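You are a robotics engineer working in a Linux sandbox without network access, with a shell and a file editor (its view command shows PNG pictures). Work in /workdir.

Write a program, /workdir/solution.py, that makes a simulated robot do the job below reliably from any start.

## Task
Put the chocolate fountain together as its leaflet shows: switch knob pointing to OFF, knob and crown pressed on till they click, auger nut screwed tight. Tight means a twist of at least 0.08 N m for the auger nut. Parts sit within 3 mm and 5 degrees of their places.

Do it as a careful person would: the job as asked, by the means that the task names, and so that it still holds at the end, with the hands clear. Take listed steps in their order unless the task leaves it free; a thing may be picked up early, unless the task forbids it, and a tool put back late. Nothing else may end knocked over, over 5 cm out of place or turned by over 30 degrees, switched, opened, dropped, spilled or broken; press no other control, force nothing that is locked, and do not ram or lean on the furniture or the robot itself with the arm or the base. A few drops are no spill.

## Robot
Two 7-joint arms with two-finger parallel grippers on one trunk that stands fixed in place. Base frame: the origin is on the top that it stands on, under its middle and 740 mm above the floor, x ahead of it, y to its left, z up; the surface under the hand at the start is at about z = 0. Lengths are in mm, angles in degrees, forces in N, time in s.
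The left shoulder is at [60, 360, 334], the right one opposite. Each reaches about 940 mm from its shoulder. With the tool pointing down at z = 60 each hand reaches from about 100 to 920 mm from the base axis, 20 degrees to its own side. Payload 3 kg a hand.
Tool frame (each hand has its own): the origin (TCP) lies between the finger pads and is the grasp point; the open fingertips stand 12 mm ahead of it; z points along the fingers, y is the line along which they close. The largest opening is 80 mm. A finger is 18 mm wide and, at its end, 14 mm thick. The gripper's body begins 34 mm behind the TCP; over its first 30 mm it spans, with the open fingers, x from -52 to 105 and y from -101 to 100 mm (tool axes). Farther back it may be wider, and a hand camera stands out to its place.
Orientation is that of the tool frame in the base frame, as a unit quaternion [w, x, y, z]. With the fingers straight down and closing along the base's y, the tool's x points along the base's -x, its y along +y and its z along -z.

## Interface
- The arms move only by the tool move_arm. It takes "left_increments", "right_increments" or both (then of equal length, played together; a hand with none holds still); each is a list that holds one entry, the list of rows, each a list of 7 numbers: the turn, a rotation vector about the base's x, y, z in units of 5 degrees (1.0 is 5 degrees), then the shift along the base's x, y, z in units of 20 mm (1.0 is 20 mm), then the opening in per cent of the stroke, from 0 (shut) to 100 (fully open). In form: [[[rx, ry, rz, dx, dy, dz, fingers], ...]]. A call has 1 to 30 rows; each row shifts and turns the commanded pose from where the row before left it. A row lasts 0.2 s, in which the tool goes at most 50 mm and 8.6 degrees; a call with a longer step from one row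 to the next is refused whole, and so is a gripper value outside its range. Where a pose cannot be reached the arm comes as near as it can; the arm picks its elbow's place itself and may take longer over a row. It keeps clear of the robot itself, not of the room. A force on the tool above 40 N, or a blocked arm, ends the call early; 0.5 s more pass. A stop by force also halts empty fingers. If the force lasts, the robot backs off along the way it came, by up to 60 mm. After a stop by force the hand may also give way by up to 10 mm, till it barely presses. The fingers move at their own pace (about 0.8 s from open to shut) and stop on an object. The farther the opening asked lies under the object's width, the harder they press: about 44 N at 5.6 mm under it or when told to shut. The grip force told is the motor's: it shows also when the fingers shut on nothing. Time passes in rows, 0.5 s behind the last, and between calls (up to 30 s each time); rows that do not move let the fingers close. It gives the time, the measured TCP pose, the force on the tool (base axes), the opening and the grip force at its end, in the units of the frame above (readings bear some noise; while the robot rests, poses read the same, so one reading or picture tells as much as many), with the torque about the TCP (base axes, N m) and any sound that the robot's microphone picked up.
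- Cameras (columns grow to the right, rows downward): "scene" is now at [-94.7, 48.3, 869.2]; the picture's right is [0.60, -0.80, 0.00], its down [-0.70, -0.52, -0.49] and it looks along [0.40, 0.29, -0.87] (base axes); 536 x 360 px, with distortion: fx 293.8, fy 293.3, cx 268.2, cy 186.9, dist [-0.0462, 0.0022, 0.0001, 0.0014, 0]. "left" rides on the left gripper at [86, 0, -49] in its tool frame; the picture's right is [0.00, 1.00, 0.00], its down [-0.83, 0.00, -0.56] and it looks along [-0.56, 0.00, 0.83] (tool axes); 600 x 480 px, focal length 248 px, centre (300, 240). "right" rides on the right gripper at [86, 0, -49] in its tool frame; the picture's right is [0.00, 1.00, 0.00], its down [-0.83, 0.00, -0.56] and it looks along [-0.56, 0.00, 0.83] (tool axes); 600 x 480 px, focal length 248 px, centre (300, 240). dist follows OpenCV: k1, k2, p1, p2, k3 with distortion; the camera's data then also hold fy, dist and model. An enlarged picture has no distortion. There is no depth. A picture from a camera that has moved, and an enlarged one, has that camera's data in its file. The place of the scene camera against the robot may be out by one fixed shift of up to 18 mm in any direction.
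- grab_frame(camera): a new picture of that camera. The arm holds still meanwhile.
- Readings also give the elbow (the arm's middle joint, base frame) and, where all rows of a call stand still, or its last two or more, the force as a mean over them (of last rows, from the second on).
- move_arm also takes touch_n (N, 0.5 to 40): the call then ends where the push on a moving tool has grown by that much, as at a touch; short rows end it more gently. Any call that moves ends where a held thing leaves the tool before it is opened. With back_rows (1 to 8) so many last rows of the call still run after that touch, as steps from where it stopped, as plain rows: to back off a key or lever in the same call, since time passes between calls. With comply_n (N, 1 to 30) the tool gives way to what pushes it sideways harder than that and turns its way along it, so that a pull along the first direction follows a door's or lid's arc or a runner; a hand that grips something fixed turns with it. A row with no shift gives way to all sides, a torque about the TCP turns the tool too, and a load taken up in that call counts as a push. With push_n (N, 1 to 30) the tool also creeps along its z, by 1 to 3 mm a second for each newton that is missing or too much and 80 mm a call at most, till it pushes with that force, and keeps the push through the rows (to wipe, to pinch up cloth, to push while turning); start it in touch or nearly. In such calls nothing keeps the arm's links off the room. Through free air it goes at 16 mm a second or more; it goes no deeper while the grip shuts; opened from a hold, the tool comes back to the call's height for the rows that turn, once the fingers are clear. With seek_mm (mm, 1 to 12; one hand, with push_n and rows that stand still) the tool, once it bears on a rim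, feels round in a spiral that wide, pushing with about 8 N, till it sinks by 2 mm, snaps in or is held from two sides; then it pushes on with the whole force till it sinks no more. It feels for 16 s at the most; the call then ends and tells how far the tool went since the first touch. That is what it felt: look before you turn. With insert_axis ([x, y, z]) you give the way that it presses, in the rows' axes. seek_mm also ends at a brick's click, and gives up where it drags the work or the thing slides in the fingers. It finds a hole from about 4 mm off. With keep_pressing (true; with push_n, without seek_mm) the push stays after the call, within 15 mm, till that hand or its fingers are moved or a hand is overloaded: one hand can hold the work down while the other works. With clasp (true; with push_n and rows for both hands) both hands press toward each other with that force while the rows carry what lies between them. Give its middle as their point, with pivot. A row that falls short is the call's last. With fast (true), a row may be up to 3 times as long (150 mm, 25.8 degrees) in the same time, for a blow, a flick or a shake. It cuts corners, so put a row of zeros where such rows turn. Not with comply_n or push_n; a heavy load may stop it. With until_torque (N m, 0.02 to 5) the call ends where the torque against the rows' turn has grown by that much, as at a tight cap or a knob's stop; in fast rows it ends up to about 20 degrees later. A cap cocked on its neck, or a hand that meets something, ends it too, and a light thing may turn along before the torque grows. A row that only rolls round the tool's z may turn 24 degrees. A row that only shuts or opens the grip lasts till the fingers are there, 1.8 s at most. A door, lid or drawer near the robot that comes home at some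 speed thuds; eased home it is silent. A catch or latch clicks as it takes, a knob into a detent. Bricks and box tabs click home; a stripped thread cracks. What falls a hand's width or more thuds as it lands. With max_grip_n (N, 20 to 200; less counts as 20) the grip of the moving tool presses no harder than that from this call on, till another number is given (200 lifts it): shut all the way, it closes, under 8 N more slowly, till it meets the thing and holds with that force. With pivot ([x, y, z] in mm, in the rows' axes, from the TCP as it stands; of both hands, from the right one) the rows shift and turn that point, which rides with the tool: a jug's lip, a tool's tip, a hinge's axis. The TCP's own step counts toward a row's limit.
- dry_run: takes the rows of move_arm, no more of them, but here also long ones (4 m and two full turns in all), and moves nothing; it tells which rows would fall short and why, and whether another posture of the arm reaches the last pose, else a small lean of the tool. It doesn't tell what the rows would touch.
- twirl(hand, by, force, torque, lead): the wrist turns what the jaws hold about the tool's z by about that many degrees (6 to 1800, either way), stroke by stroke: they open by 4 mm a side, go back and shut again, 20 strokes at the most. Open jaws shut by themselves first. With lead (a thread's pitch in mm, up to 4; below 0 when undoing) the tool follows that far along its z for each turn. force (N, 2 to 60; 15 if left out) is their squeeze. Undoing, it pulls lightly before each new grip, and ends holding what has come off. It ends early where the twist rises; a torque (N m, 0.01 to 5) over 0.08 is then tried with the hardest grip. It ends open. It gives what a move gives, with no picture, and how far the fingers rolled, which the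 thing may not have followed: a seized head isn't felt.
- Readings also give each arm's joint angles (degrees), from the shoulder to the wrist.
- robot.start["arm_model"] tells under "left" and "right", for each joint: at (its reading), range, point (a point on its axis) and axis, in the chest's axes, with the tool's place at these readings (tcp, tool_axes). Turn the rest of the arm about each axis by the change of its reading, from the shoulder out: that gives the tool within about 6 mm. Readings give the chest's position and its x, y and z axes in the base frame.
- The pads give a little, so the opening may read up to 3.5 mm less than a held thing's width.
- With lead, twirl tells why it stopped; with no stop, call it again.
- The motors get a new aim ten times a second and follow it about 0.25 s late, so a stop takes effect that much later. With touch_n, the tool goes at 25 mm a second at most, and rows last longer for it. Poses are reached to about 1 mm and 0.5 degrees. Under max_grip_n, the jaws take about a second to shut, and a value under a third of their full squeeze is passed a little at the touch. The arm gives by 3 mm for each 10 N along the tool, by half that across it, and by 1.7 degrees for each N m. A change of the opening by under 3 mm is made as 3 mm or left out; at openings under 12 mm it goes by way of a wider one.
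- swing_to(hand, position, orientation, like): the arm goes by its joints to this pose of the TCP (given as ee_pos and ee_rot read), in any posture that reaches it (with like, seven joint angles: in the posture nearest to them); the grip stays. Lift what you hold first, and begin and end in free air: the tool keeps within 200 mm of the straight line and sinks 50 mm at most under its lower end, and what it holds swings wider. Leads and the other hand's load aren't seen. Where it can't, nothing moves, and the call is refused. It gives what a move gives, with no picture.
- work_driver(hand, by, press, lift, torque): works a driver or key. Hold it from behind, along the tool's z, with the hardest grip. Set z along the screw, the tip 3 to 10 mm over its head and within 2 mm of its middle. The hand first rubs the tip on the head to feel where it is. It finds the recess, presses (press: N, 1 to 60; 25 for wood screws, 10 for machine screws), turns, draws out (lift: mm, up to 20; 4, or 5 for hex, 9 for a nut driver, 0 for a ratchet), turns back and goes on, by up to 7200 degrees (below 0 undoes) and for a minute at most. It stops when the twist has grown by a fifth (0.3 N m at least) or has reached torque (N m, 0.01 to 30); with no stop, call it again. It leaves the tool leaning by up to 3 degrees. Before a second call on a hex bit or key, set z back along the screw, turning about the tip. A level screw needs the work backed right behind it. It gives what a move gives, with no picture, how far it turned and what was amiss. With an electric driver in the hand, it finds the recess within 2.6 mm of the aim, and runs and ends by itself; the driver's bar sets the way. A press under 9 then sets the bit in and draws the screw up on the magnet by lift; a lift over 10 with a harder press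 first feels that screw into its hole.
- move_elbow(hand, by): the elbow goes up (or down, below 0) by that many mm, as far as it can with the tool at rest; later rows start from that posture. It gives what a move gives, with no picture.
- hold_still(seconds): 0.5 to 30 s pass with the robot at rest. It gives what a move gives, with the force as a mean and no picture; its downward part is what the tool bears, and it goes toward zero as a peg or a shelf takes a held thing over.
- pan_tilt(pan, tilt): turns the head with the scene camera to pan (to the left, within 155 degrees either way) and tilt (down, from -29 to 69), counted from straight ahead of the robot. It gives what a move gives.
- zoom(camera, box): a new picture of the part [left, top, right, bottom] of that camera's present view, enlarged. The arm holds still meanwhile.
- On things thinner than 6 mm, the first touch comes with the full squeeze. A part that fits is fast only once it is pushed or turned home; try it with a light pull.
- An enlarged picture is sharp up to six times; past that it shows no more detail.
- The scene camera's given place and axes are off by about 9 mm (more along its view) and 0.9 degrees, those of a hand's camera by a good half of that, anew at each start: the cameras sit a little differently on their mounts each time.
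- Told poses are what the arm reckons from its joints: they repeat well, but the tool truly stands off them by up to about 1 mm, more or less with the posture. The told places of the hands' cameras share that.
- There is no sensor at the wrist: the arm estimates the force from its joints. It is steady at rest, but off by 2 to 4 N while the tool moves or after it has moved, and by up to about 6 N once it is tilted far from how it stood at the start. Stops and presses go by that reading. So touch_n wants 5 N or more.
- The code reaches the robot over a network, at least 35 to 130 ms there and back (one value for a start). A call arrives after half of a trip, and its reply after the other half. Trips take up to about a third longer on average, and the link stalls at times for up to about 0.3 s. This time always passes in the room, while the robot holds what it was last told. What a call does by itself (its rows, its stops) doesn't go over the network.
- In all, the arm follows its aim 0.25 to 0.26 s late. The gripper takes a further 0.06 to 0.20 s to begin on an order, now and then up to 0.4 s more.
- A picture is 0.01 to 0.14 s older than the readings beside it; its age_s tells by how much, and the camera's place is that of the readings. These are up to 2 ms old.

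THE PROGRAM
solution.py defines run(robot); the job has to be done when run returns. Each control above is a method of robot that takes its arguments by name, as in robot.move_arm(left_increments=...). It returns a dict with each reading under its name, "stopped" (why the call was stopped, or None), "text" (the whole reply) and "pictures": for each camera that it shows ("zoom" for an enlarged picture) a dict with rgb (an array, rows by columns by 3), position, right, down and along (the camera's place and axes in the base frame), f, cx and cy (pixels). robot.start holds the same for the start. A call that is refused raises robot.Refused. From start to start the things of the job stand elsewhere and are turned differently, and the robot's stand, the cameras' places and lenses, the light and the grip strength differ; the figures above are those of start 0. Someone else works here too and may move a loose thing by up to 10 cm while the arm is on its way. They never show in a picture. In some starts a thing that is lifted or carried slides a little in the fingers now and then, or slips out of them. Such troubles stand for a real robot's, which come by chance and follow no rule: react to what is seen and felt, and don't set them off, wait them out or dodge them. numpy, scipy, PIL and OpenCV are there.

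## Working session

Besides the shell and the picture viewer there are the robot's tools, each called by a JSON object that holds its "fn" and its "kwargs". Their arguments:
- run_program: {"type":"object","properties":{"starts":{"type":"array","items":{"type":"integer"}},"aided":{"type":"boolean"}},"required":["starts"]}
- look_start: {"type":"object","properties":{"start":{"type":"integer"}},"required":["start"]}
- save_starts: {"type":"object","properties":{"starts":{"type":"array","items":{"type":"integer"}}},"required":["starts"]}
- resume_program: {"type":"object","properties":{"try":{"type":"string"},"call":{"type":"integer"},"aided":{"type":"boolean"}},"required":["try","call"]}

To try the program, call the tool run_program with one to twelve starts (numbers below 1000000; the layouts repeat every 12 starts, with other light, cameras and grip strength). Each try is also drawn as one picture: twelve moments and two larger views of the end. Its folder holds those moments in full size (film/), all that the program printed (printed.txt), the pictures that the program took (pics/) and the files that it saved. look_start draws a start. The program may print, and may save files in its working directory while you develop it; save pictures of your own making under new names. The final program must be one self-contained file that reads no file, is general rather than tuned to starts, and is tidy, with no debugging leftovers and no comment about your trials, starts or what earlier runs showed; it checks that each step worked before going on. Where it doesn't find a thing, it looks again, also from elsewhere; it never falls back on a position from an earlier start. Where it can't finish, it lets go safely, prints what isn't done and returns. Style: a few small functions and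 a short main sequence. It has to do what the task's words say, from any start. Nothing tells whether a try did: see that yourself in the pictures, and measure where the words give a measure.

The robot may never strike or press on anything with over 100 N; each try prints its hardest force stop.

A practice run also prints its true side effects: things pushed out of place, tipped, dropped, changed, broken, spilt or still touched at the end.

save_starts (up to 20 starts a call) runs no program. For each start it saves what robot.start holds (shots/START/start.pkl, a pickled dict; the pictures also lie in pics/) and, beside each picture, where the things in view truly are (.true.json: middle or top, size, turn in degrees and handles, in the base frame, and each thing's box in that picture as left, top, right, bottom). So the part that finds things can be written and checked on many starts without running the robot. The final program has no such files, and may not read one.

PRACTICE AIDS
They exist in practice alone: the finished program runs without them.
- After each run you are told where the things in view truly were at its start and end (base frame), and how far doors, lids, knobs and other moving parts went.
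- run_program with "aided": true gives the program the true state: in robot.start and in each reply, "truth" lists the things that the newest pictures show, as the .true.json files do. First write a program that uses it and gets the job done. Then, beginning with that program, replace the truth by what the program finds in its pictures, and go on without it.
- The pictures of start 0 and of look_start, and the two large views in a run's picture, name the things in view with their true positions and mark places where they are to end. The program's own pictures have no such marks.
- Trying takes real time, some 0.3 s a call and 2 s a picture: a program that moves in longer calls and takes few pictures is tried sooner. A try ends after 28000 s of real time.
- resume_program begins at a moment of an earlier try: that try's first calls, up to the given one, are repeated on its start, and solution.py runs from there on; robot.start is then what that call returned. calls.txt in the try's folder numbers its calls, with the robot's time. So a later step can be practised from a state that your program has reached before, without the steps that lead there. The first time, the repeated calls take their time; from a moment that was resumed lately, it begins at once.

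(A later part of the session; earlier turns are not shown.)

{"fn": "run_program", "kwargs": {"starts": [139,140,141,142,143,144,145,146,147,148,149,150], "aided": true}}

```text
start 139: the program ran to its end; ended at 719 s after 410 calls; force stops 0; side effects: none; picture: runs/060_start139/film.png
truly, at the start (base frame, mm): fountain base middle [337.0, 490.0, 40.0], turned -90.0 degrees; steel basin middle [385.0, 690.0, 22.0], turned -65.0 degrees; auger middle [220.0, 659.0, 79.0], turned -71.0 degrees; tower middle [116.0, 635.0, 65.0], turned -36.0 degrees; large tier middle [386.0, 336.0, 13.0], turned -92.0 degrees; medium tier middle [195.0, 337.0, 13.0], turned -87.0 degrees; small tier middle [301.0, 214.0, 12.0], turned -96.0 degrees; switch knob middle [135.0, 210.0, 9.0], turned -33.0 degrees; crown middle [418.0, 232.0, 9.0], turned -108.0 degrees; auger nut middle [198.0, 523.0, 12.0], turned -85.0 degrees; pump leaflet middle [589.0, 140.0, 133.0], turned -90.0 degrees; drying stand middle [220.0, 659.0, 12.0], turned -91.0 degrees; thumb nut middle [309.0, -76.0, 123.0], turned -90.0 degrees; thumb nut middle [265.0, 1.0, 123.0], turned -90.0 degrees; clamp ring middle [265.0, -39.0, 116.0], turned -90.0 degrees; prize wheel leaflet middle [675.0, -186.0, 133.0], turned 0.0 degrees
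truly, at the end (base frame, mm): fountain base middle [338.0, 490.0, 40.0], turned -90.0 degrees; steel basin middle [365.0, 490.0, 74.0], turned -89.0 degrees; auger middle [365.0, 490.0, 133.0], turned -92.0 degrees; tower middle [373.0, 489.0, 120.0], turned -89.0 degrees; large tier middle [365.0, 489.0, 108.0], turned -22.0 degrees; medium tier middle [366.0, 489.0, 135.0], turned -59.0 degrees; small tier middle [365.0, 489.0, 159.0], turned -36.0 degrees; switch knob middle [263.0, 490.0, 35.0], turned -90.0 degrees; crown middle [365.0, 489.0, 185.0], turned -84.0 degrees; auger nut middle [365.0, 490.0, 203.0], turned -166.0 degrees; thumb nut middle [309.0, -76.0, 123.0], turned -90.0 degrees; drying stand middle [220.0, 659.0, 12.0], turned -91.0 degrees; thumb nut middle [221.0, -76.0, 123.0], turned -90.0 degrees; clamp ring middle [265.0, -39.0, 116.0], turned -90.0 degrees; pump housing middle [265.0, -67.0, 97.0], turned -90.0 degrees; lock cap middle [265.0, -50.0, 94.0], turned -90.0 degrees
Trouble: the switch knob slipped out of the fingers.
t 719.0 calls 410

start 140: the program ran to its end; ended at 695 s after 404 calls; force stops 0; side effects: none; picture: runs/060_start140/film.png
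truly, at the start (base frame, mm): fountain base middle [316.0, 471.0, 40.0], turned -91.0 degrees; steel basin middle [385.0, 690.0, 22.0], turned -65.0 degrees; auger middle [181.0, 654.0, 79.0], turned -81.0 degrees; tower middle [202.0, 754.0, 65.0], turned -71.0 degrees; large tier middle [404.0, 312.0, 13.0], turned -94.0 degrees; medium tier middle [250.0, 327.0, 13.0], turned -90.0 degrees; small tier middle [310.0, 195.0, 12.0], turned -90.0 degrees; switch knob middle [126.0, 226.0, 9.0], turned -22.0 degrees; crown middle [392.0, 152.0, 9.0], turned -55.0 degrees; auger nut middle [205.0, 581.0, 12.0], turned -103.0 degrees; pump leaflet middle [589.0, 140.0, 133.0], turned -90.0 degrees; thumb nut middle [309.0, -76.0, 123.0], turned -90.0 degrees; thumb nut middle [265.0, 1.0, 123.0], turned -90.0 degrees; clamp ring middle [265.0, -39.0, 116.0], turned -90.0 degrees; pump housing middle [265.0, -67.0, 97.0], turned -90.0 degrees; prize wheel leaflet middle [675.0, -187.0, 133.0], turned 0.0 degrees
truly, at the end (base frame, mm): fountain base middle [342.0, 480.0, 40.0], turned -89.0 degrees; steel basin middle [369.0, 481.0, 74.0], turned -88.0 degrees; auger middle [370.0, 481.0, 133.0], turned -91.0 degrees; tower middle [377.0, 482.0, 120.0], turned -88.0 degrees; large tier middle [369.0, 481.0, 108.0], turned -30.0 degrees; medium tier middle [369.0, 481.0, 135.0], turned -24.0 degrees; small tier middle [369.0, 482.0, 159.0], turned -30.0 degrees; switch knob middle [268.0, 478.0, 35.0], turned -89.0 degrees; crown middle [369.0, 481.0, 185.0], turned 2.0 degrees; auger nut middle [370.0, 481.0, 203.0], turned 171.0 degrees; thumb nut middle [309.0, -76.0, 123.0], turned -90.0 degrees; drying stand middle [181.0, 654.0, 12.0], turned -101.0 degrees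; thumb nut middle [221.0, -76.0, 123.0], turned -90.0 degrees; clamp ring middle [265.0, -39.0, 116.0], turned -90.0 degrees; pump housing middle [265.0, -67.0, 97.0], turned -90.0 degrees; lock cap middle [265.0, -50.0, 94.0], turned -90.0 degrees
t 694.7 calls 404

start 141: the program ran to its end; ended at 770 s after 440 calls; force stops 0; side effects: none; picture: runs/060_start141/film.png
truly, at the start (base frame, mm): fountain base middle [352.0, 480.0, 40.0], turned -91.0 degrees; steel basin middle [386.0, 692.0, 22.0], turned -68.0 degrees; auger middle [215.0, 649.0, 79.0], turned -76.0 degrees; tower middle [202.0, 794.0, 65.0], turned -52.0 degrees; large tier middle [400.0, 312.0, 13.0], turned -94.0 degrees; medium tier middle [232.0, 315.0, 13.0], turned -77.0 degrees; small tier middle [310.0, 195.0, 12.0], turned -90.0 degrees; switch knob middle [215.0, 218.0, 9.0], turned -48.0 degrees; crown middle [439.0, 192.0, 9.0], turned -95.0 degrees; auger nut middle [154.0, 492.0, 12.0], turned -67.0 degrees; pump leaflet middle [589.0, 140.0, 133.0], turned -90.0 degrees; prize wheel leaflet middle [675.0, -187.0, 133.0], turned 0.0 degrees; thumb nut middle [309.0, -76.0, 123.0], turned -90.0 degrees; thumb nut middle [265.0, 1.0, 123.0], turned -90.0 degrees; drying stand middle [215.0, 649.0, 12.0], turned -96.0 degrees; clamp ring middle [265.0, -39.0, 116.0], turned -90.0 degrees
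truly, at the end (base frame, mm): fountain base middle [352.0, 480.0, 40.0], turned -91.0 degrees; steel basin middle [379.0, 480.0, 74.0], turned -91.0 degrees; auger middle [379.0, 480.0, 133.0], turned -93.0 degrees; tower middle [387.0, 480.0, 120.0], turned -91.0 degrees; large tier middle [379.0, 480.0, 108.0], turned -95.0 degrees; medium tier middle [379.0, 479.0, 135.0], turned -10.0 degrees; small tier middle [378.0, 480.0, 159.0], turned -28.0 degrees; switch knob middle [277.0, 482.0, 35.0], turned -91.0 degrees; crown middle [379.0, 480.0, 185.0], turned -67.0 degrees; auger nut middle [379.0, 480.0, 203.0], turned -90.0 degrees; thumb nut middle [309.0, -76.0, 123.0], turned -90.0 degrees; drying stand middle [215.0, 649.0, 12.0], turned -96.0 degrees; thumb nut middle [221.0, -76.0, 123.0], turned -90.0 degrees; clamp ring middle [265.0, -39.0, 116.0], turned -90.0 degrees; pump housing middle [265.0, -67.0, 97.0], turned -90.0 degrees; lock cap middle [265.0, -50.0, 94.0], turned -90.0 degrees
Trouble: the tower is not where it was expected.
Trouble: the auger nut is askew in the fingers.
t 770.3 calls 440

start 142: the program ran to its end; ended at 699 s after 396 calls; force stops 0; side effects: none; picture: runs/060_start142/film.png
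truly, at the start (base frame, mm): fountain base middle [355.0, 476.0, 40.0], turned -85.0 degrees; steel basin middle [382.0, 703.0, 22.0], turned -72.0 degrees; auger middle [146.0, 596.0, 79.0], turned -46.0 degrees; tower middle [234.0, 812.0, 65.0], turned -17.0 degrees; large tier middle [400.0, 310.0, 13.0], turned -90.0 degrees; medium tier middle [234.0, 307.0, 13.0], turned -102.0 degrees; small tier middle [310.0, 195.0, 12.0], turned -90.0 degrees; switch knob middle [163.0, 190.0, 9.0], turned -35.0 degrees; crown middle [440.0, 188.0, 9.0], turned -73.0 degrees; auger nut middle [221.0, 619.0, 12.0], turned -89.0 degrees; pump leaflet middle [589.0, 140.0, 133.0], turned -90.0 degrees; thumb nut middle [309.0, -76.0, 123.0], turned -90.0 degrees; thumb nut middle [265.0, 1.0, 123.0], turned -90.0 degrees; prize wheel leaflet middle [675.0, -187.0, 133.0], turned 0.0 degrees; clamp ring middle [265.0, -39.0, 116.0], turned -90.0 degrees; pump housing middle [265.0, -67.0, 97.0], turned -90.0 degrees
truly, at the end (base frame, mm): fountain base middle [355.0, 476.0, 40.0], turned -85.0 degrees; steel basin middle [383.0, 478.0, 74.0], turned -85.0 degrees; auger middle [383.0, 479.0, 133.0], turned -84.0 degrees; tower middle [390.0, 479.0, 120.0], turned -85.0 degrees; large tier middle [381.0, 477.0, 108.0], turned -88.0 degrees; medium tier middle [382.0, 478.0, 135.0], turned -63.0 degrees; small tier middle [382.0, 478.0, 159.0], turned -29.0 degrees; switch knob middle [281.0, 470.0, 35.0], turned -85.0 degrees; crown middle [382.0, 478.0, 185.0], turned -45.0 degrees; auger nut middle [383.0, 479.0, 203.0], turned -111.0 degrees; thumb nut middle [309.0, -76.0, 123.0], turned -90.0 degrees; thumb nut middle [221.0, -76.0, 123.0], turned -90.0 degrees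; clamp ring middle [265.0, -39.0, 116.0], turned -90.0 degrees; pump housing middle [265.0, -67.0, 97.0], turned -90.0 degrees; drying stand middle [146.0, 596.0, 12.0], turned -66.0 degrees; lock cap middle [265.0, -50.0, 94.0], turned -90.0 degrees
Trouble: the medium tier slipped out of the fingers.
t 699.5 calls 396

start 143: the program ran to its end; ended at 728 s after 418 calls; force stops 0; side effects: none; picture: runs/060_start143/film.png
truly, at the start (base frame, mm): fountain base middle [355.0, 481.0, 40.0], turned -89.0 degrees; steel basin middle [385.0, 690.0, 22.0], turned -65.0 degrees; auger middle [147.0, 621.0, 79.0], turned -42.0 degrees; tower middle [221.0, 766.0, 65.0], turned -42.0 degrees; large tier middle [389.0, 316.0, 13.0], turned -85.0 degrees; medium tier middle [221.0, 333.0, 13.0], turned -98.0 degrees; small tier middle [310.0, 195.0, 12.0], turned -90.0 degrees; switch knob middle [231.0, 196.0, 9.0], turned 4.0 degrees; crown middle [403.0, 138.0, 9.0], turned -91.0 degrees; auger nut middle [174.0, 524.0, 12.0], turned -102.0 degrees; pump leaflet middle [589.0, 140.0, 133.0], turned -90.0 degrees; thumb nut middle [309.0, -76.0, 123.0], turned -90.0 degrees; drying stand middle [147.0, 621.0, 12.0], turned -62.0 degrees; thumb nut middle [265.0, 1.0, 123.0], turned -90.0 degrees; clamp ring middle [265.0, -39.0, 116.0], turned -90.0 degrees; prize wheel leaflet middle [675.0, -186.0, 133.0], turned 0.0 degrees
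truly, at the end (base frame, mm): fountain base middle [355.0, 481.0, 40.0], turned -89.0 degrees; steel basin middle [382.0, 482.0, 74.0], turned -88.0 degrees; auger middle [382.0, 482.0, 133.0], turned -92.0 degrees; tower middle [391.0, 482.0, 120.0], turned -88.0 degrees; large tier middle [382.0, 482.0, 108.0], turned -111.0 degrees; medium tier middle [382.0, 482.0, 135.0], turned -92.0 degrees; small tier middle [382.0, 482.0, 159.0], turned -32.0 degrees; switch knob middle [281.0, 479.0, 35.0], turned -89.0 degrees; crown middle [382.0, 482.0, 185.0], turned 37.0 degrees; auger nut middle [382.0, 482.0, 203.0], turned 166.0 degrees; thumb nut middle [309.0, -76.0, 123.0], turned -90.0 degrees; thumb nut middle [221.0, -76.0, 123.0], turned -90.0 degrees; clamp ring middle [265.0, -39.0, 116.0], turned -90.0 degrees; drying stand middle [147.0, 621.0, 12.0], turned -62.0 degrees; pump housing middle [265.0, -67.0, 97.0], turned -90.0 degrees; lock cap middle [265.0, -50.0, 94.0], turned -90.0 degrees
t 727.9 calls 418

start 144: the program ran to its end; ended at 729 s after 417 calls; force stops 0; side effects: none; picture: runs/060_start144/film.png
truly, at the start (base frame, mm): fountain base middle [335.0, 466.0, 40.0], turned -92.0 degrees; steel basin middle [385.0, 690.0, 22.0], turned -65.0 degrees; auger middle [199.0, 650.0, 79.0], turned -86.0 degrees; tower middle [236.0, 808.0, 65.0], turned -31.0 degrees; large tier middle [400.0, 310.0, 13.0], turned -90.0 degrees; medium tier middle [217.0, 311.0, 13.0], turned -100.0 degrees; small tier middle [310.0, 195.0, 12.0], turned -90.0 degrees; switch knob middle [110.0, 253.0, 9.0], turned -20.0 degrees; crown middle [402.0, 175.0, 9.0], turned -70.0 degrees; auger nut middle [176.0, 554.0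, 12.0], turned -99.0 degrees; pump leaflet middle [589.0, 140.0, 133.0], turned -90.0 degrees; prize wheel leaflet middle [675.0, -187.0, 133.0], turned 0.0 degrees; thumb nut middle [309.0, -76.0, 123.0], turned -90.0 degrees; drying stand middle [199.0, 650.0, 12.0], turned -106.0 degrees; thumb nut middle [265.0, 1.0, 123.0], turned -90.0 degrees; clamp ring middle [265.0, -39.0, 116.0], turned -90.0 degrees
truly, at the end (base frame, mm): fountain base middle [335.0, 466.0, 40.0], turned -92.0 degrees; steel basin middle [363.0, 465.0, 74.0], turned -91.0 degrees; auger middle [362.0, 466.0, 133.0], turned 177.0 degrees; tower middle [371.0, 466.0, 120.0], turned -91.0 degrees; large tier middle [362.0, 465.0, 108.0], turned -30.0 degrees; medium tier middle [362.0, 465.0, 135.0], turned -36.0 degrees; small tier middle [362.0, 465.0, 159.0], turned -30.0 degrees; switch knob middle [260.0, 469.0, 35.0], turned -91.0 degrees; crown middle [362.0, 466.0, 185.0], turned -39.0 degrees; auger nut middle [362.0, 466.0, 203.0], turned -131.0 degrees; thumb nut middle [309.0, -76.0, 123.0], turned -90.0 degrees; drying stand middle [199.0, 650.0, 12.0], turned -106.0 degrees; thumb nut middle [221.0, -76.0, 123.0], turned -90.0 degrees; clamp ring middle [265.0, -39.0, 116.0], turned -90.0 degrees; pump housing middle [265.0, -67.0, 97.0], turned -90.0 degrees; lock cap middle [265.0, -50.0, 94.0], turned -90.0 degrees
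Trouble: the switch knob slipped out of the fingers.
t 729.0 calls 417

start 145: the program ran to its end; ended at 664 s after 381 calls; force stops 0; side effects: none; picture: runs/060_start145/film.png
truly, at the start (base frame, mm): fountain base middle [345.0, 480.0, 40.0], turned -94.0 degrees; steel basin middle [385.0, 690.0, 22.0], turned -65.0 degrees; auger middle [223.0, 688.0, 79.0], turned -52.0 degrees; tower middle [121.0, 655.0, 65.0], turned -57.0 degrees; large tier middle [400.0, 310.0, 13.0], turned -90.0 degrees; medium tier middle [269.0, 330.0, 13.0], turned -95.0 degrees; small tier middle [310.0, 195.0, 12.0], turned -90.0 degrees; switch knob middle [170.0, 248.0, 9.0], turned 8.0 degrees; crown middle [416.0, 200.0, 9.0], turned -81.0 degrees; auger nut middle [185.0, 471.0, 12.0], turned -77.0 degrees; pump leaflet middle [589.0, 140.0, 133.0], turned -90.0 degrees; drying stand middle [223.0, 688.0, 12.0], turned -72.0 degrees; thumb nut middle [309.0, -76.0, 123.0], turned -90.0 degrees; thumb nut middle [265.0, 1.0, 123.0], turned -90.0 degrees; clamp ring middle [265.0, -39.0, 116.0], turned -90.0 degrees; prize wheel leaflet middle [675.0, -187.0, 133.0], turned 0.0 degrees
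truly, at the end (base frame, mm): fountain base middle [345.0, 480.0, 40.0], turned -94.0 degrees; steel basin middle [372.0, 478.0, 74.0], turned -93.0 degrees; auger middle [372.0, 478.0, 133.0], turned -95.0 degrees; tower middle [380.0, 477.0, 120.0], turned -93.0 degrees; large tier middle [371.0, 478.0, 108.0], turned -25.0 degrees; medium tier middle [371.0, 477.0, 135.0], turned -42.0 degrees; small tier middle [372.0, 477.0, 159.0], turned -29.0 degrees; switch knob middle [270.0, 485.0, 35.0], turned -94.0 degrees; crown middle [372.0, 477.0, 185.0], turned -27.0 degrees; auger nut middle [372.0, 478.0, 203.0], turned -146.0 degrees; thumb nut middle [309.0, -76.0, 123.0], turned -90.0 degrees; drying stand middle [223.0, 688.0, 12.0], turned -72.0 degrees; thumb nut middle [221.0, -76.0, 123.0], turned -90.0 degrees; clamp ring middle [265.0, -39.0, 116.0], turned -90.0 degrees; pump housing middle [265.0, -67.0, 97.0], turned -90.0 degrees; lock cap middle [265.0, -50.0, 94.0], turned -90.0 degrees
t 664.3 calls 381

start 146: the program ran to its end; ended at 713 s after 417 calls; force stops 0; side effects: none; picture: runs/060_start146/film.png
truly, at the start (base frame, mm): fountain base middle [357.0, 466.0, 40.0], turned -89.0 degrees; steel basin middle [385.0, 690.0, 22.0], turned -65.0 degrees; auger middle [219.0, 636.0, 79.0], turned -93.0 degrees; tower middle [367.0, 831.0, 65.0], turned -39.0 degrees; large tier middle [400.0, 310.0, 13.0], turned -90.0 degrees; medium tier middle [208.0, 315.0, 13.0], turned -103.0 degrees; small tier middle [310.0, 195.0, 12.0], turned -90.0 degrees; switch knob middle [208.0, 216.0, 9.0], turned -46.0 degrees; crown middle [449.0, 160.0, 9.0], turned -75.0 degrees; auger nut middle [172.0, 499.0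, 12.0], turned -71.0 degrees; pump leaflet middle [589.0, 140.0, 133.0], turned -90.0 degrees; thumb nut middle [309.0, -76.0, 123.0], turned -90.0 degrees; thumb nut middle [265.0, 1.0, 123.0], turned -90.0 degrees; feeder leaflet middle [791.0, 320.0, 133.0], turned 90.0 degrees; prize wheel leaflet middle [675.0, -187.0, 133.0], turned 0.0 degrees; clamp ring middle [265.0, -39.0, 116.0], turned -90.0 degrees
truly, at the end (base frame, mm): fountain base middle [357.0, 466.0, 40.0], turned -89.0 degrees; steel basin middle [384.0, 467.0, 74.0], turned -89.0 degrees; auger middle [384.0, 467.0, 133.0], turned -90.0 degrees; tower middle [392.0, 467.0, 120.0], turned -89.0 degrees; large tier middle [384.0, 466.0, 108.0], turned -93.0 degrees; medium tier middle [384.0, 467.0, 135.0], turned -69.0 degrees; small tier middle [384.0, 466.0, 159.0], turned -58.0 degrees; switch knob middle [282.0, 465.0, 35.0], turned -89.0 degrees; crown middle [384.0, 466.0, 185.0], turned -77.0 degrees; auger nut middle [384.0, 467.0, 203.0], turned -99.0 degrees; thumb nut middle [309.0, -76.0, 123.0], turned -90.0 degrees; drying stand middle [219.0, 636.0, 12.0], turned -113.0 degrees; thumb nut middle [221.0, -76.0, 123.0], turned -90.0 degrees; clamp ring middle [265.0, -39.0, 116.0], turned -90.0 degrees; pump housing middle [265.0, -67.0, 97.0], turned -90.0 degrees; lock cap middle [265.0, -50.0, 94.0], turned -90.0 degrees
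Trouble: the basin slipped out of the fingers.
t 713.0 calls 417

start 147: the program ran to its end; ended at 809 s after 437 calls; force stops 0; side effects: none; picture: runs/060_start147/film.png
truly, at the start (base frame, mm): fountain base middle [357.0, 477.0, 40.0], turned -96.0 degrees; steel basin middle [385.0, 690.0, 22.0], turned -65.0 degrees; auger middle [174.0, 642.0, 79.0], turned -59.0 degrees; tower middle [133.0, 739.0, 65.0], turned -3.0 degrees; large tier middle [400.0, 310.0, 13.0], turned -90.0 degrees; medium tier middle [215.0, 317.0, 13.0], turned -82.0 degrees; small tier middle [310.0, 195.0, 12.0], turned -90.0 degrees; switch knob middle [100.0, 240.0, 9.0], turned 0.0 degrees; crown middle [439.0, 185.0, 9.0], turned -76.0 degrees; auger nut middle [189.0, 508.0, 12.0], turned -119.0 degrees; pump leaflet middle [589.0, 140.0, 133.0], turned -90.0 degrees; thumb nut middle [265.0, 1.0, 123.0], turned -90.0 degrees; thumb nut middle [309.0, -76.0, 123.0], turned -90.0 degrees; clamp ring middle [265.0, -39.0, 116.0], turned -90.0 degrees; pump housing middle [265.0, -67.0, 97.0], turned -90.0 degrees; thumb nut middle [221.0, -76.0, 123.0], turned -90.0 degrees
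truly, at the end (base frame, mm): fountain base middle [357.0, 477.0, 40.0], turned -96.0 degrees; steel basin middle [385.0, 475.0, 74.0], turned -96.0 degrees; auger middle [385.0, 474.0, 133.0], turned -101.0 degrees; tower middle [392.0, 474.0, 120.0], turned -96.0 degrees; large tier middle [384.0, 475.0, 108.0], turned -97.0 degrees; medium tier middle [384.0, 476.0, 135.0], turned -62.0 degrees; small tier middle [384.0, 476.0, 159.0], turned -36.0 degrees; switch knob middle [283.0, 486.0, 35.0], turned -96.0 degrees; crown middle [384.0, 475.0, 185.0], turned -60.0 degrees; auger nut middle [385.0, 474.0, 203.0], turned -137.0 degrees; thumb nut middle [309.0, -76.0, 123.0], turned -90.0 degrees; drying stand middle [174.0, 642.0, 12.0], turned -79.0 degrees; thumb nut middle [221.0, -76.0, 123.0], turned -90.0 degrees; clamp ring middle [265.0, -39.0, 116.0], turned -90.0 degrees; pump housing middle [265.0, -67.0, 97.0], turned -90.0 degrees; lock cap middle [265.0, -50.0, 94.0], turned -90.0 degrees
Trouble: the tower slipped out of the fingers.
Trouble: the medium tier slipped out of the fingers.
t 809.4 calls 437

start 148: the program ran to its end; ended at 841 s after 447 calls; force stops 0; side effects: none; picture: runs/060_start148/film.png
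truly, at the start (base frame, mm): fountain base middle [351.0, 479.0, 40.0], turned -96.0 degrees; steel basin middle [385.0, 690.0, 22.0], turned -65.0 degrees; auger middle [233.0, 641.0, 79.0], turned -64.0 degrees; large tier middle [400.0, 310.0, 13.0], turned -90.0 degrees; medium tier middle [263.0, 315.0, 13.0], turned -80.0 degrees; small tier middle [310.0, 195.0, 12.0], turned -90.0 degrees; switch knob middle [168.0, 284.0, 9.0], turned -39.0 degrees; crown middle [446.0, 157.0, 9.0], turned -67.0 degrees; auger nut middle [194.0, 560.0, 12.0], turned -106.0 degrees; pump leaflet middle [589.0, 140.0, 133.0], turned -90.0 degrees; thumb nut middle [309.0, -76.0, 123.0], turned -90.0 degrees; thumb nut middle [265.0, 1.0, 123.0], turned -90.0 degrees; clamp ring middle [265.0, -39.0, 116.0], turned -90.0 degrees; pump housing middle [265.0, -67.0, 97.0], turned -90.0 degrees; thumb nut middle [221.0, -76.0, 123.0], turned -90.0 degrees; scrap tray middle [255.0, 100.0, 11.0], turned -90.0 degrees
truly, at the end (base frame, mm): fountain base middle [351.0, 479.0, 40.0], turned -96.0 degrees; steel basin middle [378.0, 477.0, 74.0], turned -94.0 degrees; auger middle [378.0, 476.0, 133.0], turned -101.0 degrees; tower middle [386.0, 476.0, 120.0], turned -94.0 degrees; large tier middle [378.0, 476.0, 108.0], turned -105.0 degrees; medium tier middle [378.0, 477.0, 135.0], turned -25.0 degrees; small tier middle [378.0, 477.0, 159.0], turned -33.0 degrees; switch knob middle [277.0, 486.0, 35.0], turned -95.0 degrees; crown middle [378.0, 477.0, 185.0], turned -37.0 degrees; auger nut middle [378.0, 476.0, 203.0], turned -152.0 degrees; thumb nut middle [309.0, -76.0, 123.0], turned -90.0 degrees; drying stand middle [233.0, 641.0, 12.0], turned -84.0 degrees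; thumb nut middle [221.0, -76.0, 123.0], turned -90.0 degrees; clamp ring middle [265.0, -39.0, 116.0], turned -90.0 degrees; pump housing middle [265.0, -67.0, 97.0], turned -90.0 degrees; lock cap middle [265.0, -50.0, 94.0], turned -90.0 degrees
Trouble: the basin slipped out of the fingers.
Trouble: the auger nut is not fast.
t 840.4 calls 447

start 149: the program ran to its end; ended at 687 s after 386 calls; force stops 0; side effects: none; picture: runs/060_start149/film.png
truly, at the start (base frame, mm): fountain base middle [355.0, 470.0, 40.0], turned -87.0 degrees; steel basin middle [385.0, 690.0, 22.0], turned -65.0 degrees; auger middle [192.0, 628.0, 79.0], turned -78.0 degrees; tower middle [314.0, 837.0, 65.0], turned -58.0 degrees; large tier middle [400.0, 310.0, 13.0], turned -90.0 degrees; medium tier middle [258.0, 304.0, 13.0], turned -85.0 degrees; small tier middle [310.0, 195.0, 12.0], turned -90.0 degrees; switch knob middle [133.0, 256.0, 9.0], turned -13.0 degrees; crown middle [391.0, 209.0, 9.0], turned -82.0 degrees; auger nut middle [190.0, 501.0, 12.0], turned -107.0 degrees; pump leaflet middle [589.0, 140.0, 133.0], turned -90.0 degrees; thumb nut middle [309.0, -76.0, 123.0], turned -90.0 degrees; thumb nut middle [265.0, 1.0, 123.0], turned -90.0 degrees; clamp ring middle [265.0, -39.0, 116.0], turned -90.0 degrees; pump housing middle [265.0, -67.0, 97.0], turned -90.0 degrees; prize wheel leaflet middle [675.0, -187.0, 133.0], turned 0.0 degrees
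truly, at the end (base frame, mm): fountain base middle [355.0, 470.0, 40.0], turned -87.0 degrees; steel basin middle [383.0, 472.0, 74.0], turned -87.0 degrees; auger middle [382.0, 471.0, 133.0], turned 178.0 degrees; tower middle [391.0, 473.0, 120.0], turned -87.0 degrees; large tier middle [383.0, 472.0, 108.0], turned -87.0 degrees; medium tier middle [382.0, 472.0, 135.0], turned -25.0 degrees; small tier middle [383.0, 472.0, 159.0], turned -30.0 degrees; switch knob middle [281.0, 466.0, 35.0], turned -87.0 degrees; crown middle [383.0, 472.0, 185.0], turned 9.0 degrees; auger nut middle [382.0, 471.0, 203.0], turned -127.0 degrees; thumb nut middle [309.0, -76.0, 123.0], turned -90.0 degrees; thumb nut middle [221.0, -76.0, 123.0], turned -90.0 degrees; drying stand middle [192.0, 628.0, 12.0], turned -98.0 degrees; clamp ring middle [265.0, -39.0, 116.0], turned -90.0 degrees; pump housing middle [265.0, -67.0, 97.0], turned -90.0 degrees; lock cap middle [265.0, -50.0, 94.0], turned -90.0 degrees
t 687.4 calls 386

start 150: the program ran to its end; ended at 836 s after 542 calls; force stops 0; side effects: none; picture: runs/060_start150/film.png
truly, at the start (base frame, mm): fountain base middle [354.0, 481.0, 40.0], turned -94.0 degrees; steel basin middle [385.0, 690.0, 22.0], turned -65.0 degrees; auger middle [217.0, 645.0, 79.0], turned -66.0 degrees; tower middle [156.0, 745.0, 65.0], turned -5.0 degrees; large tier middle [400.0, 310.0, 13.0], turned -90.0 degrees; medium tier middle [261.0, 298.0, 13.0], turned -89.0 degrees; small tier middle [310.0, 195.0, 12.0], turned -90.0 degrees; switch knob middle [140.0, 257.0, 9.0], turned -24.0 degrees; crown middle [408.0, 202.0, 9.0], turned -92.0 degrees; auger nut middle [171.0, 430.0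, 12.0], turned -95.0 degrees; thumb nut middle [309.0, -76.0, 123.0], turned -90.0 degrees; pump leaflet middle [589.0, 140.0, 133.0], turned -90.0 degrees; thumb nut middle [265.0, 1.0, 123.0], turned -90.0 degrees; clamp ring middle [265.0, -39.0, 116.0], turned -90.0 degrees; pump housing middle [265.0, -67.0, 97.0], turned -90.0 degrees; drying stand middle [217.0, 645.0, 12.0], turned -86.0 degrees
truly, at the end (base frame, mm): fountain base middle [330.0, 514.0, 40.0], turned -96.0 degrees; steel basin middle [358.0, 510.0, 74.0], turned -95.0 degrees; auger middle [357.0, 511.0, 133.0], turned -95.0 degrees; tower middle [366.0, 509.0, 120.0], turned -95.0 degrees; large tier middle [358.0, 510.0, 108.0], turned -63.0 degrees; medium tier middle [359.0, 510.0, 135.0], turned -67.0 degrees; small tier middle [358.0, 510.0, 159.0], turned -37.0 degrees; switch knob middle [256.0, 521.0, 35.0], turned -96.0 degrees; crown middle [358.0, 510.0, 185.0], turned -38.0 degrees; auger nut middle [171.0, 430.0, 12.0], turned -95.0 degrees; thumb nut middle [309.0, -76.0, 123.0], turned -90.0 degrees; drying stand middle [217.0, 645.0, 12.0], turned -86.0 degrees; thumb nut middle [221.0, -76.0, 123.0], turned -90.0 degrees; clamp ring middle [265.0, -39.0, 116.0], turned -90.0 degrees; pump housing middle [265.0, -67.0, 97.0], turned -90.0 degrees; lock cap middle [265.0, -50.0, 94.0], turned -90.0 degrees
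Trouble: the base is not where it was expected.
Trouble: the hand cannot get a good grip on the auger nut.
Trouble: the hand cannot get a good grip on the auger nut.
Trouble: the hand cannot get a good grip on the auger nut.
Trouble: the hand cannot get a good grip on the auger nut.
Trouble: the hand cannot get a good grip on the auger nut.
Trouble: the hand cannot get a good grip on the auger nut.
Not done: auger nut
t 836.5 calls 542
```

```bash
cd /workdir; grep -n -B14 -A26 "is not fast" runs/060_start148/log.txt | cut -c1-330; echo; tail -32 runs/060_start150/log.txt | cut -c1-200
```

```text
181-[397] t=600.0 reach [401. 473. 262.] lean 0 q [-11. -28.  -8. 158.  -5.  50. -22.] plan-q [-8.  0.  9. -0.  6. -0. -4.] err 0.5/0.1 (8.2s)
182-[398] t=600.0 fit#153 auger at [377.35 476.08  66.  ] yaw -93.7 tilt 0.0 moved [-0.1   0.23  0.  ] [0. 0. 0.] share 0.93 (0.0s)
183-[400] t=601.8 fit#154 auger nut HELD at [377.79 475.84 207.35] yaw -31.1 tilt 2.9 moved [ 0.52 -0.89 -6.29] [-2.51  1.6   2.54] share 0.94 (0.0s)
184-[400] t=601.8 fit#155 auger nut HELD at [377.8  475.83 207.32] yaw -33.7 tilt 3.0 moved [ 0.54 -0.91 -6.32] [-2.63  1.66 -0.01] share 0.96 (0.0s)
185-   align auger nut [0.13]
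186-   fed auger nut [ 0.13 -0.03  6.8 ] [-0.3 -0.4  1.5]
187-=== checkpoint auger_nut_fed after call 402 t=604.6
188-[403] t=606.5 move_arm stopped=stopped in row 6 (left hand): TOUCH z=[377.1, 475.7, 226.6] F=[-0.3, -1.1, 1.1] gap=21.1 {}
189-[404] t=674.1 twirl stopped=None z=[377.8, 472.7, 229.3] F=[-0.8, -0.5, 0.6] gap=33.3 {'fingers rolled': 801.0, 'strokes': 8}
190-[405] t=677.5 twirl stopped=the jaws are shut, and hold nothing z=[377.8, 472.7, 231.3] F=[0.0, -0.4, 0.7] gap=0.0 {'fingers rolled': 0.0, 'strokes': 0}
191-[406] t=679.7 twirl stopped=the jaws are shut, and hold nothing z=[377.9, 472.7, 231.3] F=[0.0, -0.5, 0.6] gap=0.0 {'fingers rolled': 0.0, 'strokes': 0}
192-[407] t=681.8 twirl stopped=the jaws are shut, and hold nothing z=[377.9, 472.7, 231.3] F=[0.1, -0.6, 0.6] gap=0.0 {'fingers rolled': 0.0, 'strokes': 0}
193-[408] t=684.0 twirl stopped=the jaws are shut, and hold nothing z=[377.9, 472.7, 231.3] F=[0.1, -0.5, 0.7] gap=0.0 {'fingers rolled': 0.0, 'strokes': 0}
194-[409] t=686.1 twirl stopped=the jaws are shut, and hold nothing z=[377.9, 472.7, 231.1] F=[-0.2, -0.4, 0.0] gap=0.0 {'fingers rolled': 0.0, 'strokes': 0}
195:Trouble: the auger nut is not fast.
196-TRUE auger nut [378.0, 476.0, 207.0] [195.0, 219.0] yaw 116.0 tilt 0
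197-[431] t=723.4 any_way_up auger nut from [378.72 473.79 212.74] middle [377.46 476.07 205.94] axis [0.01 0.01 1.  ] tilt 0 share 0.91 (7s)
198-TRUE auger nut [378.0, 476.0, 207.0] [195.0, 219.0] yaw 116.0 tilt 0
199-TRUE auger nut [378.0, 476.0, 207.0] [195.0, 219.0] yaw 116.0 tilt 0
200-   survey: {'base': [378, 476], 'auger nut': [377, 476]} missing []
201-[434] t=733.3 reach [377. 475. 255.] lean 0 q [-27. -32.   7. 162.   5.  50.  81.] plan-q [ 7.  0. -7.  0. -5. -0.  4.] err 0.7/0.2 (1.9s)
202-[435] t=733.3 fit#159 auger nut at [378.02 476.18 194.72] yaw -0.0 tilt 0.0 moved [0.63 0.18 0.28] [0. 0. 0.] share 0.91 (0.0s)
203-[439] t=739.4 move_arm stopped=stopped in row 5 (left hand): TOUCH z=[378.1, 476.1, 218.0] F=[0.0, -1.4, 0.9] gap=22.1 {}
204-[440] t=803.3 twirl stopped=None z=[377.9, 476.3, 215.9] F=[0.4, -1.8, 0.6] gap=35.5 {'fingers rolled': 1210.0, 'strokes': 7}
205-[441] t=827.9 twirl stopped=the twist at the wrist rose to the torque asked for z=[378.3, 476.5, 215.3] F=[1.2, -1.0, 1.1] gap=35.5 {'fingers rolled': 148.0, 'strokes': 3}
206-[444] t=830.8 fit#160 auger nut at [377.31 476.27 190.88] yaw 123.7 tilt 0.0 moved [-0.04  0.19 -0.12] [0. 0. 0.] share 0.91 (0.0s)
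207-TRUE auger nut [378.0, 476.0, 203.0] [191.0, 215.0] yaw -152.0 tilt 0
208-=== checkpoint auger_nut_done after call 444 t=830.8
209-t 840.4 calls 447

TRUE auger nut [171.0, 430.0, 12.0] [0.0, 24.0] yaw -95.0 tilt 0
[411] t=621.2 any_way_up auger nut from [169.76 430.57  11.5 ] middle [171.41 429.88  11.47] axis [-0.01  0.    1.  ] tilt 0 share 0.87 (7s)
TRUE auger nut [171.0, 430.0, 12.0] [0.0, 24.0] yaw -95.0 tilt 0
TRUE auger nut [171.0, 430.0, 12.0] [0.0, 24.0] yaw -95.0 tilt 0
   survey: {'base': [358, 511], 'auger nut': [172, 430]} missing []
Trouble: the hand cannot get a good grip on the auger nut.
TRUE auger nut [171.0, 430.0, 12.0] [0.0, 24.0] yaw -95.0 tilt 0
[441] t=669.9 any_way_up auger nut from [171.51 429.87  11.47] middle [171.63 429.88  11.79] axis [-0.01 -0.01  1.  ] tilt 1 share 0.86 (7s)
TRUE auger nut [171.0, 430.0, 12.0] [0.0, 24.0] yaw -95.0 tilt 0
TRUE auger nut [171.0, 430.0, 12.0] [0.0, 24.0] yaw -95.0 tilt 0
   survey: {'base': [358, 511], 'auger nut': [172, 430]} missing []
Trouble: the hand cannot get a good grip on the auger nut.
TRUE auger nut [171.0, 430.0, 12.0] [0.0, 24.0] yaw -95.0 tilt 0
[471] t=719.4 any_way_up auger nut from [171.71 429.94  11.79] middle [171.49 430.03  11.49] axis [-0.01  0.    1.  ] tilt 0 share 0.87 (6s)
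TRUE auger nut [171.0, 430.0, 12.0] [0.0, 24.0] yaw -95.0 tilt 0
TRUE auger nut [171.0, 430.0, 12.0] [0.0, 24.0] yaw -95.0 tilt 0
   survey: {'base': [358, 511], 'auger nut': [172, 430]} missing []
Trouble: the hand cannot get a good grip on the auger nut.
TRUE auger nut [171.0, 430.0, 12.0] [0.0, 24.0] yaw -95.0 tilt 0
[501] t=767.0 any_way_up auger nut from [171.57 430.    11.49] middle [171.46 429.94  11.67] axis [-0.01  0.01  1.  ] tilt 1 share 0.87 (7s)
TRUE auger nut [171.0, 430.0, 12.0] [0.0, 24.0] yaw -95.0 tilt 0
TRUE auger nut [171.0, 430.0, 12.0] [0.0, 24.0] yaw -95.0 tilt 0
   survey: {'base': [358, 511], 'auger nut': [172, 430]} missing []
Trouble: the hand cannot get a good grip on the auger nut.
TRUE auger nut [171.0, 430.0, 12.0] [0.0, 24.0] yaw -95.0 tilt 0
[531] t=815.4 any_way_up auger nut from [171.58 429.88  11.67] middle [171.51 429.92  11.83] axis [-0.01  0.    1.  ] tilt 0 share 0.86 (7s)
TRUE auger nut [171.0, 430.0, 12.0] [0.0, 24.0] yaw -95.0 tilt 0
TRUE auger nut [171.0, 430.0, 12.0] [0.0, 24.0] yaw -95.0 tilt 0
   survey: {'base': [358, 511], 'auger nut': [172, 430]} missing []
Trouble: the hand cannot get a good grip on the auger nut.
Not done: auger nut
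t 836.5 calls 542
```

```bash
cd /workdir; cat dev/t53.py dev/t54.py; grep -B8 -A22 "askew" runs/060_start141/log.txt | cut -c1-220
```

```text
# which fallback helps where the left hand cannot pick a fallen part
from t31 import *
for seed in range(int(sys.argv[1]), int(sys.argv[1]) + int(sys.argv[2])):
    c, arm, part, tag = scenario(seed); t0 = time.time()
    pick_anyhow(c, arm, part)
    if arm.part: print('left', tag, flush=True); continue
    park(c, arm); pick_anyhow(c, c.right, part); right = bool(c.right.part)
    if right:
        try: empty_hands(c); right = 'down t%.0f' % tilt_of(c.where[part])
        except Stuck as e: right = 'picked but ' + str(e)
    print('FAIL', tag, 'right:', right, f'{time.time() - t0:.0f}s', flush=True)
from t31 import *
NAMES=['leaf','neigh','table','trunk']+[f'ped{i}' for i in range(6)]
for seed in map(int, sys.argv[1:]):
    c, arm, part, tag = scenario(seed); pose=c.where[part]; lift=way_out(c,part)
    print(tag,'base',c.where[BASE][:2,3],'lift',lift[:3,3], 'gap to others %.0f'%gaps_to(c.others(part),apply(pose,part.rims)).min())
    names=NAMES+[p.name for p in c.where if p is not part]+['own','other']
    for g in [moving_grips(part)]*int(tilt_of(pose)<30)+[rescuing_grips(part,pose,h) for h in part.handles]:
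        arm.opening=g.width+12
        if not len(g.holds): print('   no holds'); continue
        tools=pose@g.holds
        q,ok=arm.solve(tools,arm.guess(tools),25); ok&=(np.abs(q[:,[2,4]])<[30,70]).all(1)
        gaps=clearance(c,arm,q,[part])[0]; m=np.where(ok,gaps.min(1),-99); b=np.argsort(-m)[:3]
        print('   w',g.width,'holds',len(tools),'ik',ok.sum(),'clear',(m>2).sum(),[(round(float(m[i]),1),names[gaps[i].argmin()],round(180-tilt_of(tools[i]))) for i in b],
              'with approach',len(plan(c,arm,[approach(part,pose,h) for h in g.holds],[part])))
[380] t=533.9 fit#147 auger nut at [216.17 749.88   0.08] yaw 0.0 tilt 0.0 moved [ 0.17 -0.12  0.08] [0. 0. 0.] share 0.89 (0.0s)
=== checkpoint auger_nut_held after call 384 t=540.5
[385] t=540.5 fit#148 auger nut HELD at [215.22 749.35  36.93] yaw -5.3 tilt 0.3 moved [-0.41 -1.05  0.77] [ 0.12  0.07 -5.22] share 0.91 (0.1s)
[385] t=540.5 fit#149 auger nut HELD at [215.27 749.37  36.9 ] yaw -0.1 tilt 0.7 moved [-0.36 -1.02  0.74] [ 0.53 -0.26 -0.  ] share 0.88 (0.1s)
[387] t=544.5 reach [400. 470. 261.] lean 0 q [-29. -29.  11. 158.   7.  50. -48.] plan-q [  9.   1. -10.   0.  -6.  -0.   4.] err 0.2/0.2 (5.9s)
[388] t=544.5 fit#150 auger at [378.35 479.39  66.  ] yaw -90.1 tilt 0.0 moved [0.51 0.39 0.  ] [0. 0. 0.] share 0.94 (0.0s)
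[390] t=546.1 fit#151 auger nut HELD at [379.18 480.14 212.54] yaw -31.1 tilt 4.5 moved [-0.37  0.63 -0.85] [ 3.17  3.26 -0.8 ] share 0.90 (0.1s)
[390] t=546.1 fit#152 auger nut HELD at [379.22 480.1  212.52] yaw -30.3 tilt 4.3 moved [-0.33  0.6  -0.88] [ 2.94  3.21 -0.01] share 0.88 (0.0s)
Trouble: the auger nut is askew in the fingers.
[393] t=552.9 reach [214. 750.  67.] lean 4 q [-58.  13.  -7. 154.  19.  10. -18.] plan-q [-11.  -0.   9.   1. -11.  -1.   8.] err 0.4/0.2 (7.9s)
[395] t=557.5 move_arm stopped=stopped in row 10 (left hand): TOUCH z=[214.5, 749.5, 24.8] F=[0.4, 0.0, 0.1] gap=22.1 {}
TRUE auger nut [215.0, 751.0, 12.0] [0.0, 24.0] yaw 0.0 tilt 0
[414] t=585.8 any_way_up auger nut from [216.  750.   11.5] middle [215.06 749.78  11.93] axis [ 0.   -0.01  1.  ] tilt 1 share 0.93 (7s)
TRUE auger nut [215.0, 751.0, 12.0] [0.0, 24.0] yaw 0.0 tilt 0
TRUE auger nut [215.0, 751.0, 12.0] [0.0, 24.0] yaw 0.0 tilt 0
   survey: {'base': [379, 479], 'auger nut': [215, 750]} missing []
[417] t=596.5 reach [215. 750.  61.] lean 0 q [-37.  16. -26. 150.  26.  17.  18.] plan-q [-31.  -2.  26.   1. -26.  -3.  19.] err 0.3/0.2 (3.0s)
[418] t=596.5 fit#156 auger nut at [215.06 749.95   0.29] yaw 60.1 tilt 0.0 moved [ 0.01 -0.   -0.14] [0. 0. 0.] share 0.89 (0.0s)
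=== checkpoint auger_nut_held after call 422 t=602.3
[423] t=602.3 fit#157 auger nut HELD at [214.95 749.52  36.36] yaw 62.2 tilt 0.4 moved [1.15 0.31 0.02] [-0.32  0.16  2.09] share 0.92 (0.1s)
[423] t=602.3 fit#158 auger nut HELD at [214.93 749.57  36.32] yaw 60.1 tilt 0.4 moved [ 1.13  0.36 -0.02] [-0.3   0.18 -0.  ] share 0.91 (0.0s)
[425] t=606.2 reach [400. 487. 262.] lean 1 q [-16. -28.  -4. 158.  -2.  49.  -6.] plan-q [-4.  0.  5. -0.  3.  0. -2.] err 0.8/0.2 (7.6s)
[426] t=606.2 fit#159 auger at [378.61 479.35  66.  ] yaw -90.1 tilt 0.0 moved [ 0.27 -0.03  0.  ] [0. 0. 0.] share 0.89 (0.0s)
[428] t=607.8 fit#160 auger nut HELD at [378.01 480.02 213.62] yaw -34.5 tilt 0.6 moved [ 0.03 -0.   -0.05] [ 0.4  -0.22 -4.47] share 0.90 (0.1s)
[428] t=607.8 fit#161 auger nut HELD at [378.09 480.   213.57] yaw -30.1 tilt 0.3 moved [ 0.11 -0.01 -0.1 ] [-0.04 -0.45  0.  ] share 0.91 (0.0s)
   align auger nut [0.17]
   fed auger nut [ 0.36 -0.02  6.26] [ 0.4  0.6 -0.2]
=== checkpoint auger_nut_fed after call 430 t=610.3
[431] t=611.8 move_arm stopped=stopped in row 5 (left hand): TOUCH z=[378.8, 480.8, 221.0] F=[0.2, -0.1, 0.9] gap=21.8 {}
[432] t=674.2 twirl stopped=None z=[379.6, 480.5, 217.9] F=[1.6, 0.8, 1.0] gap=35.5 {'fingers rolled': 1130.0, 'strokes': 7}
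[433] t=733.6 twirl stopped=None z=[379.1, 479.7, 215.9] F=[2.0, -0.5, 0.6] gap=35.5 {'fingers rolled': 900.0, 'strokes': 6}
```

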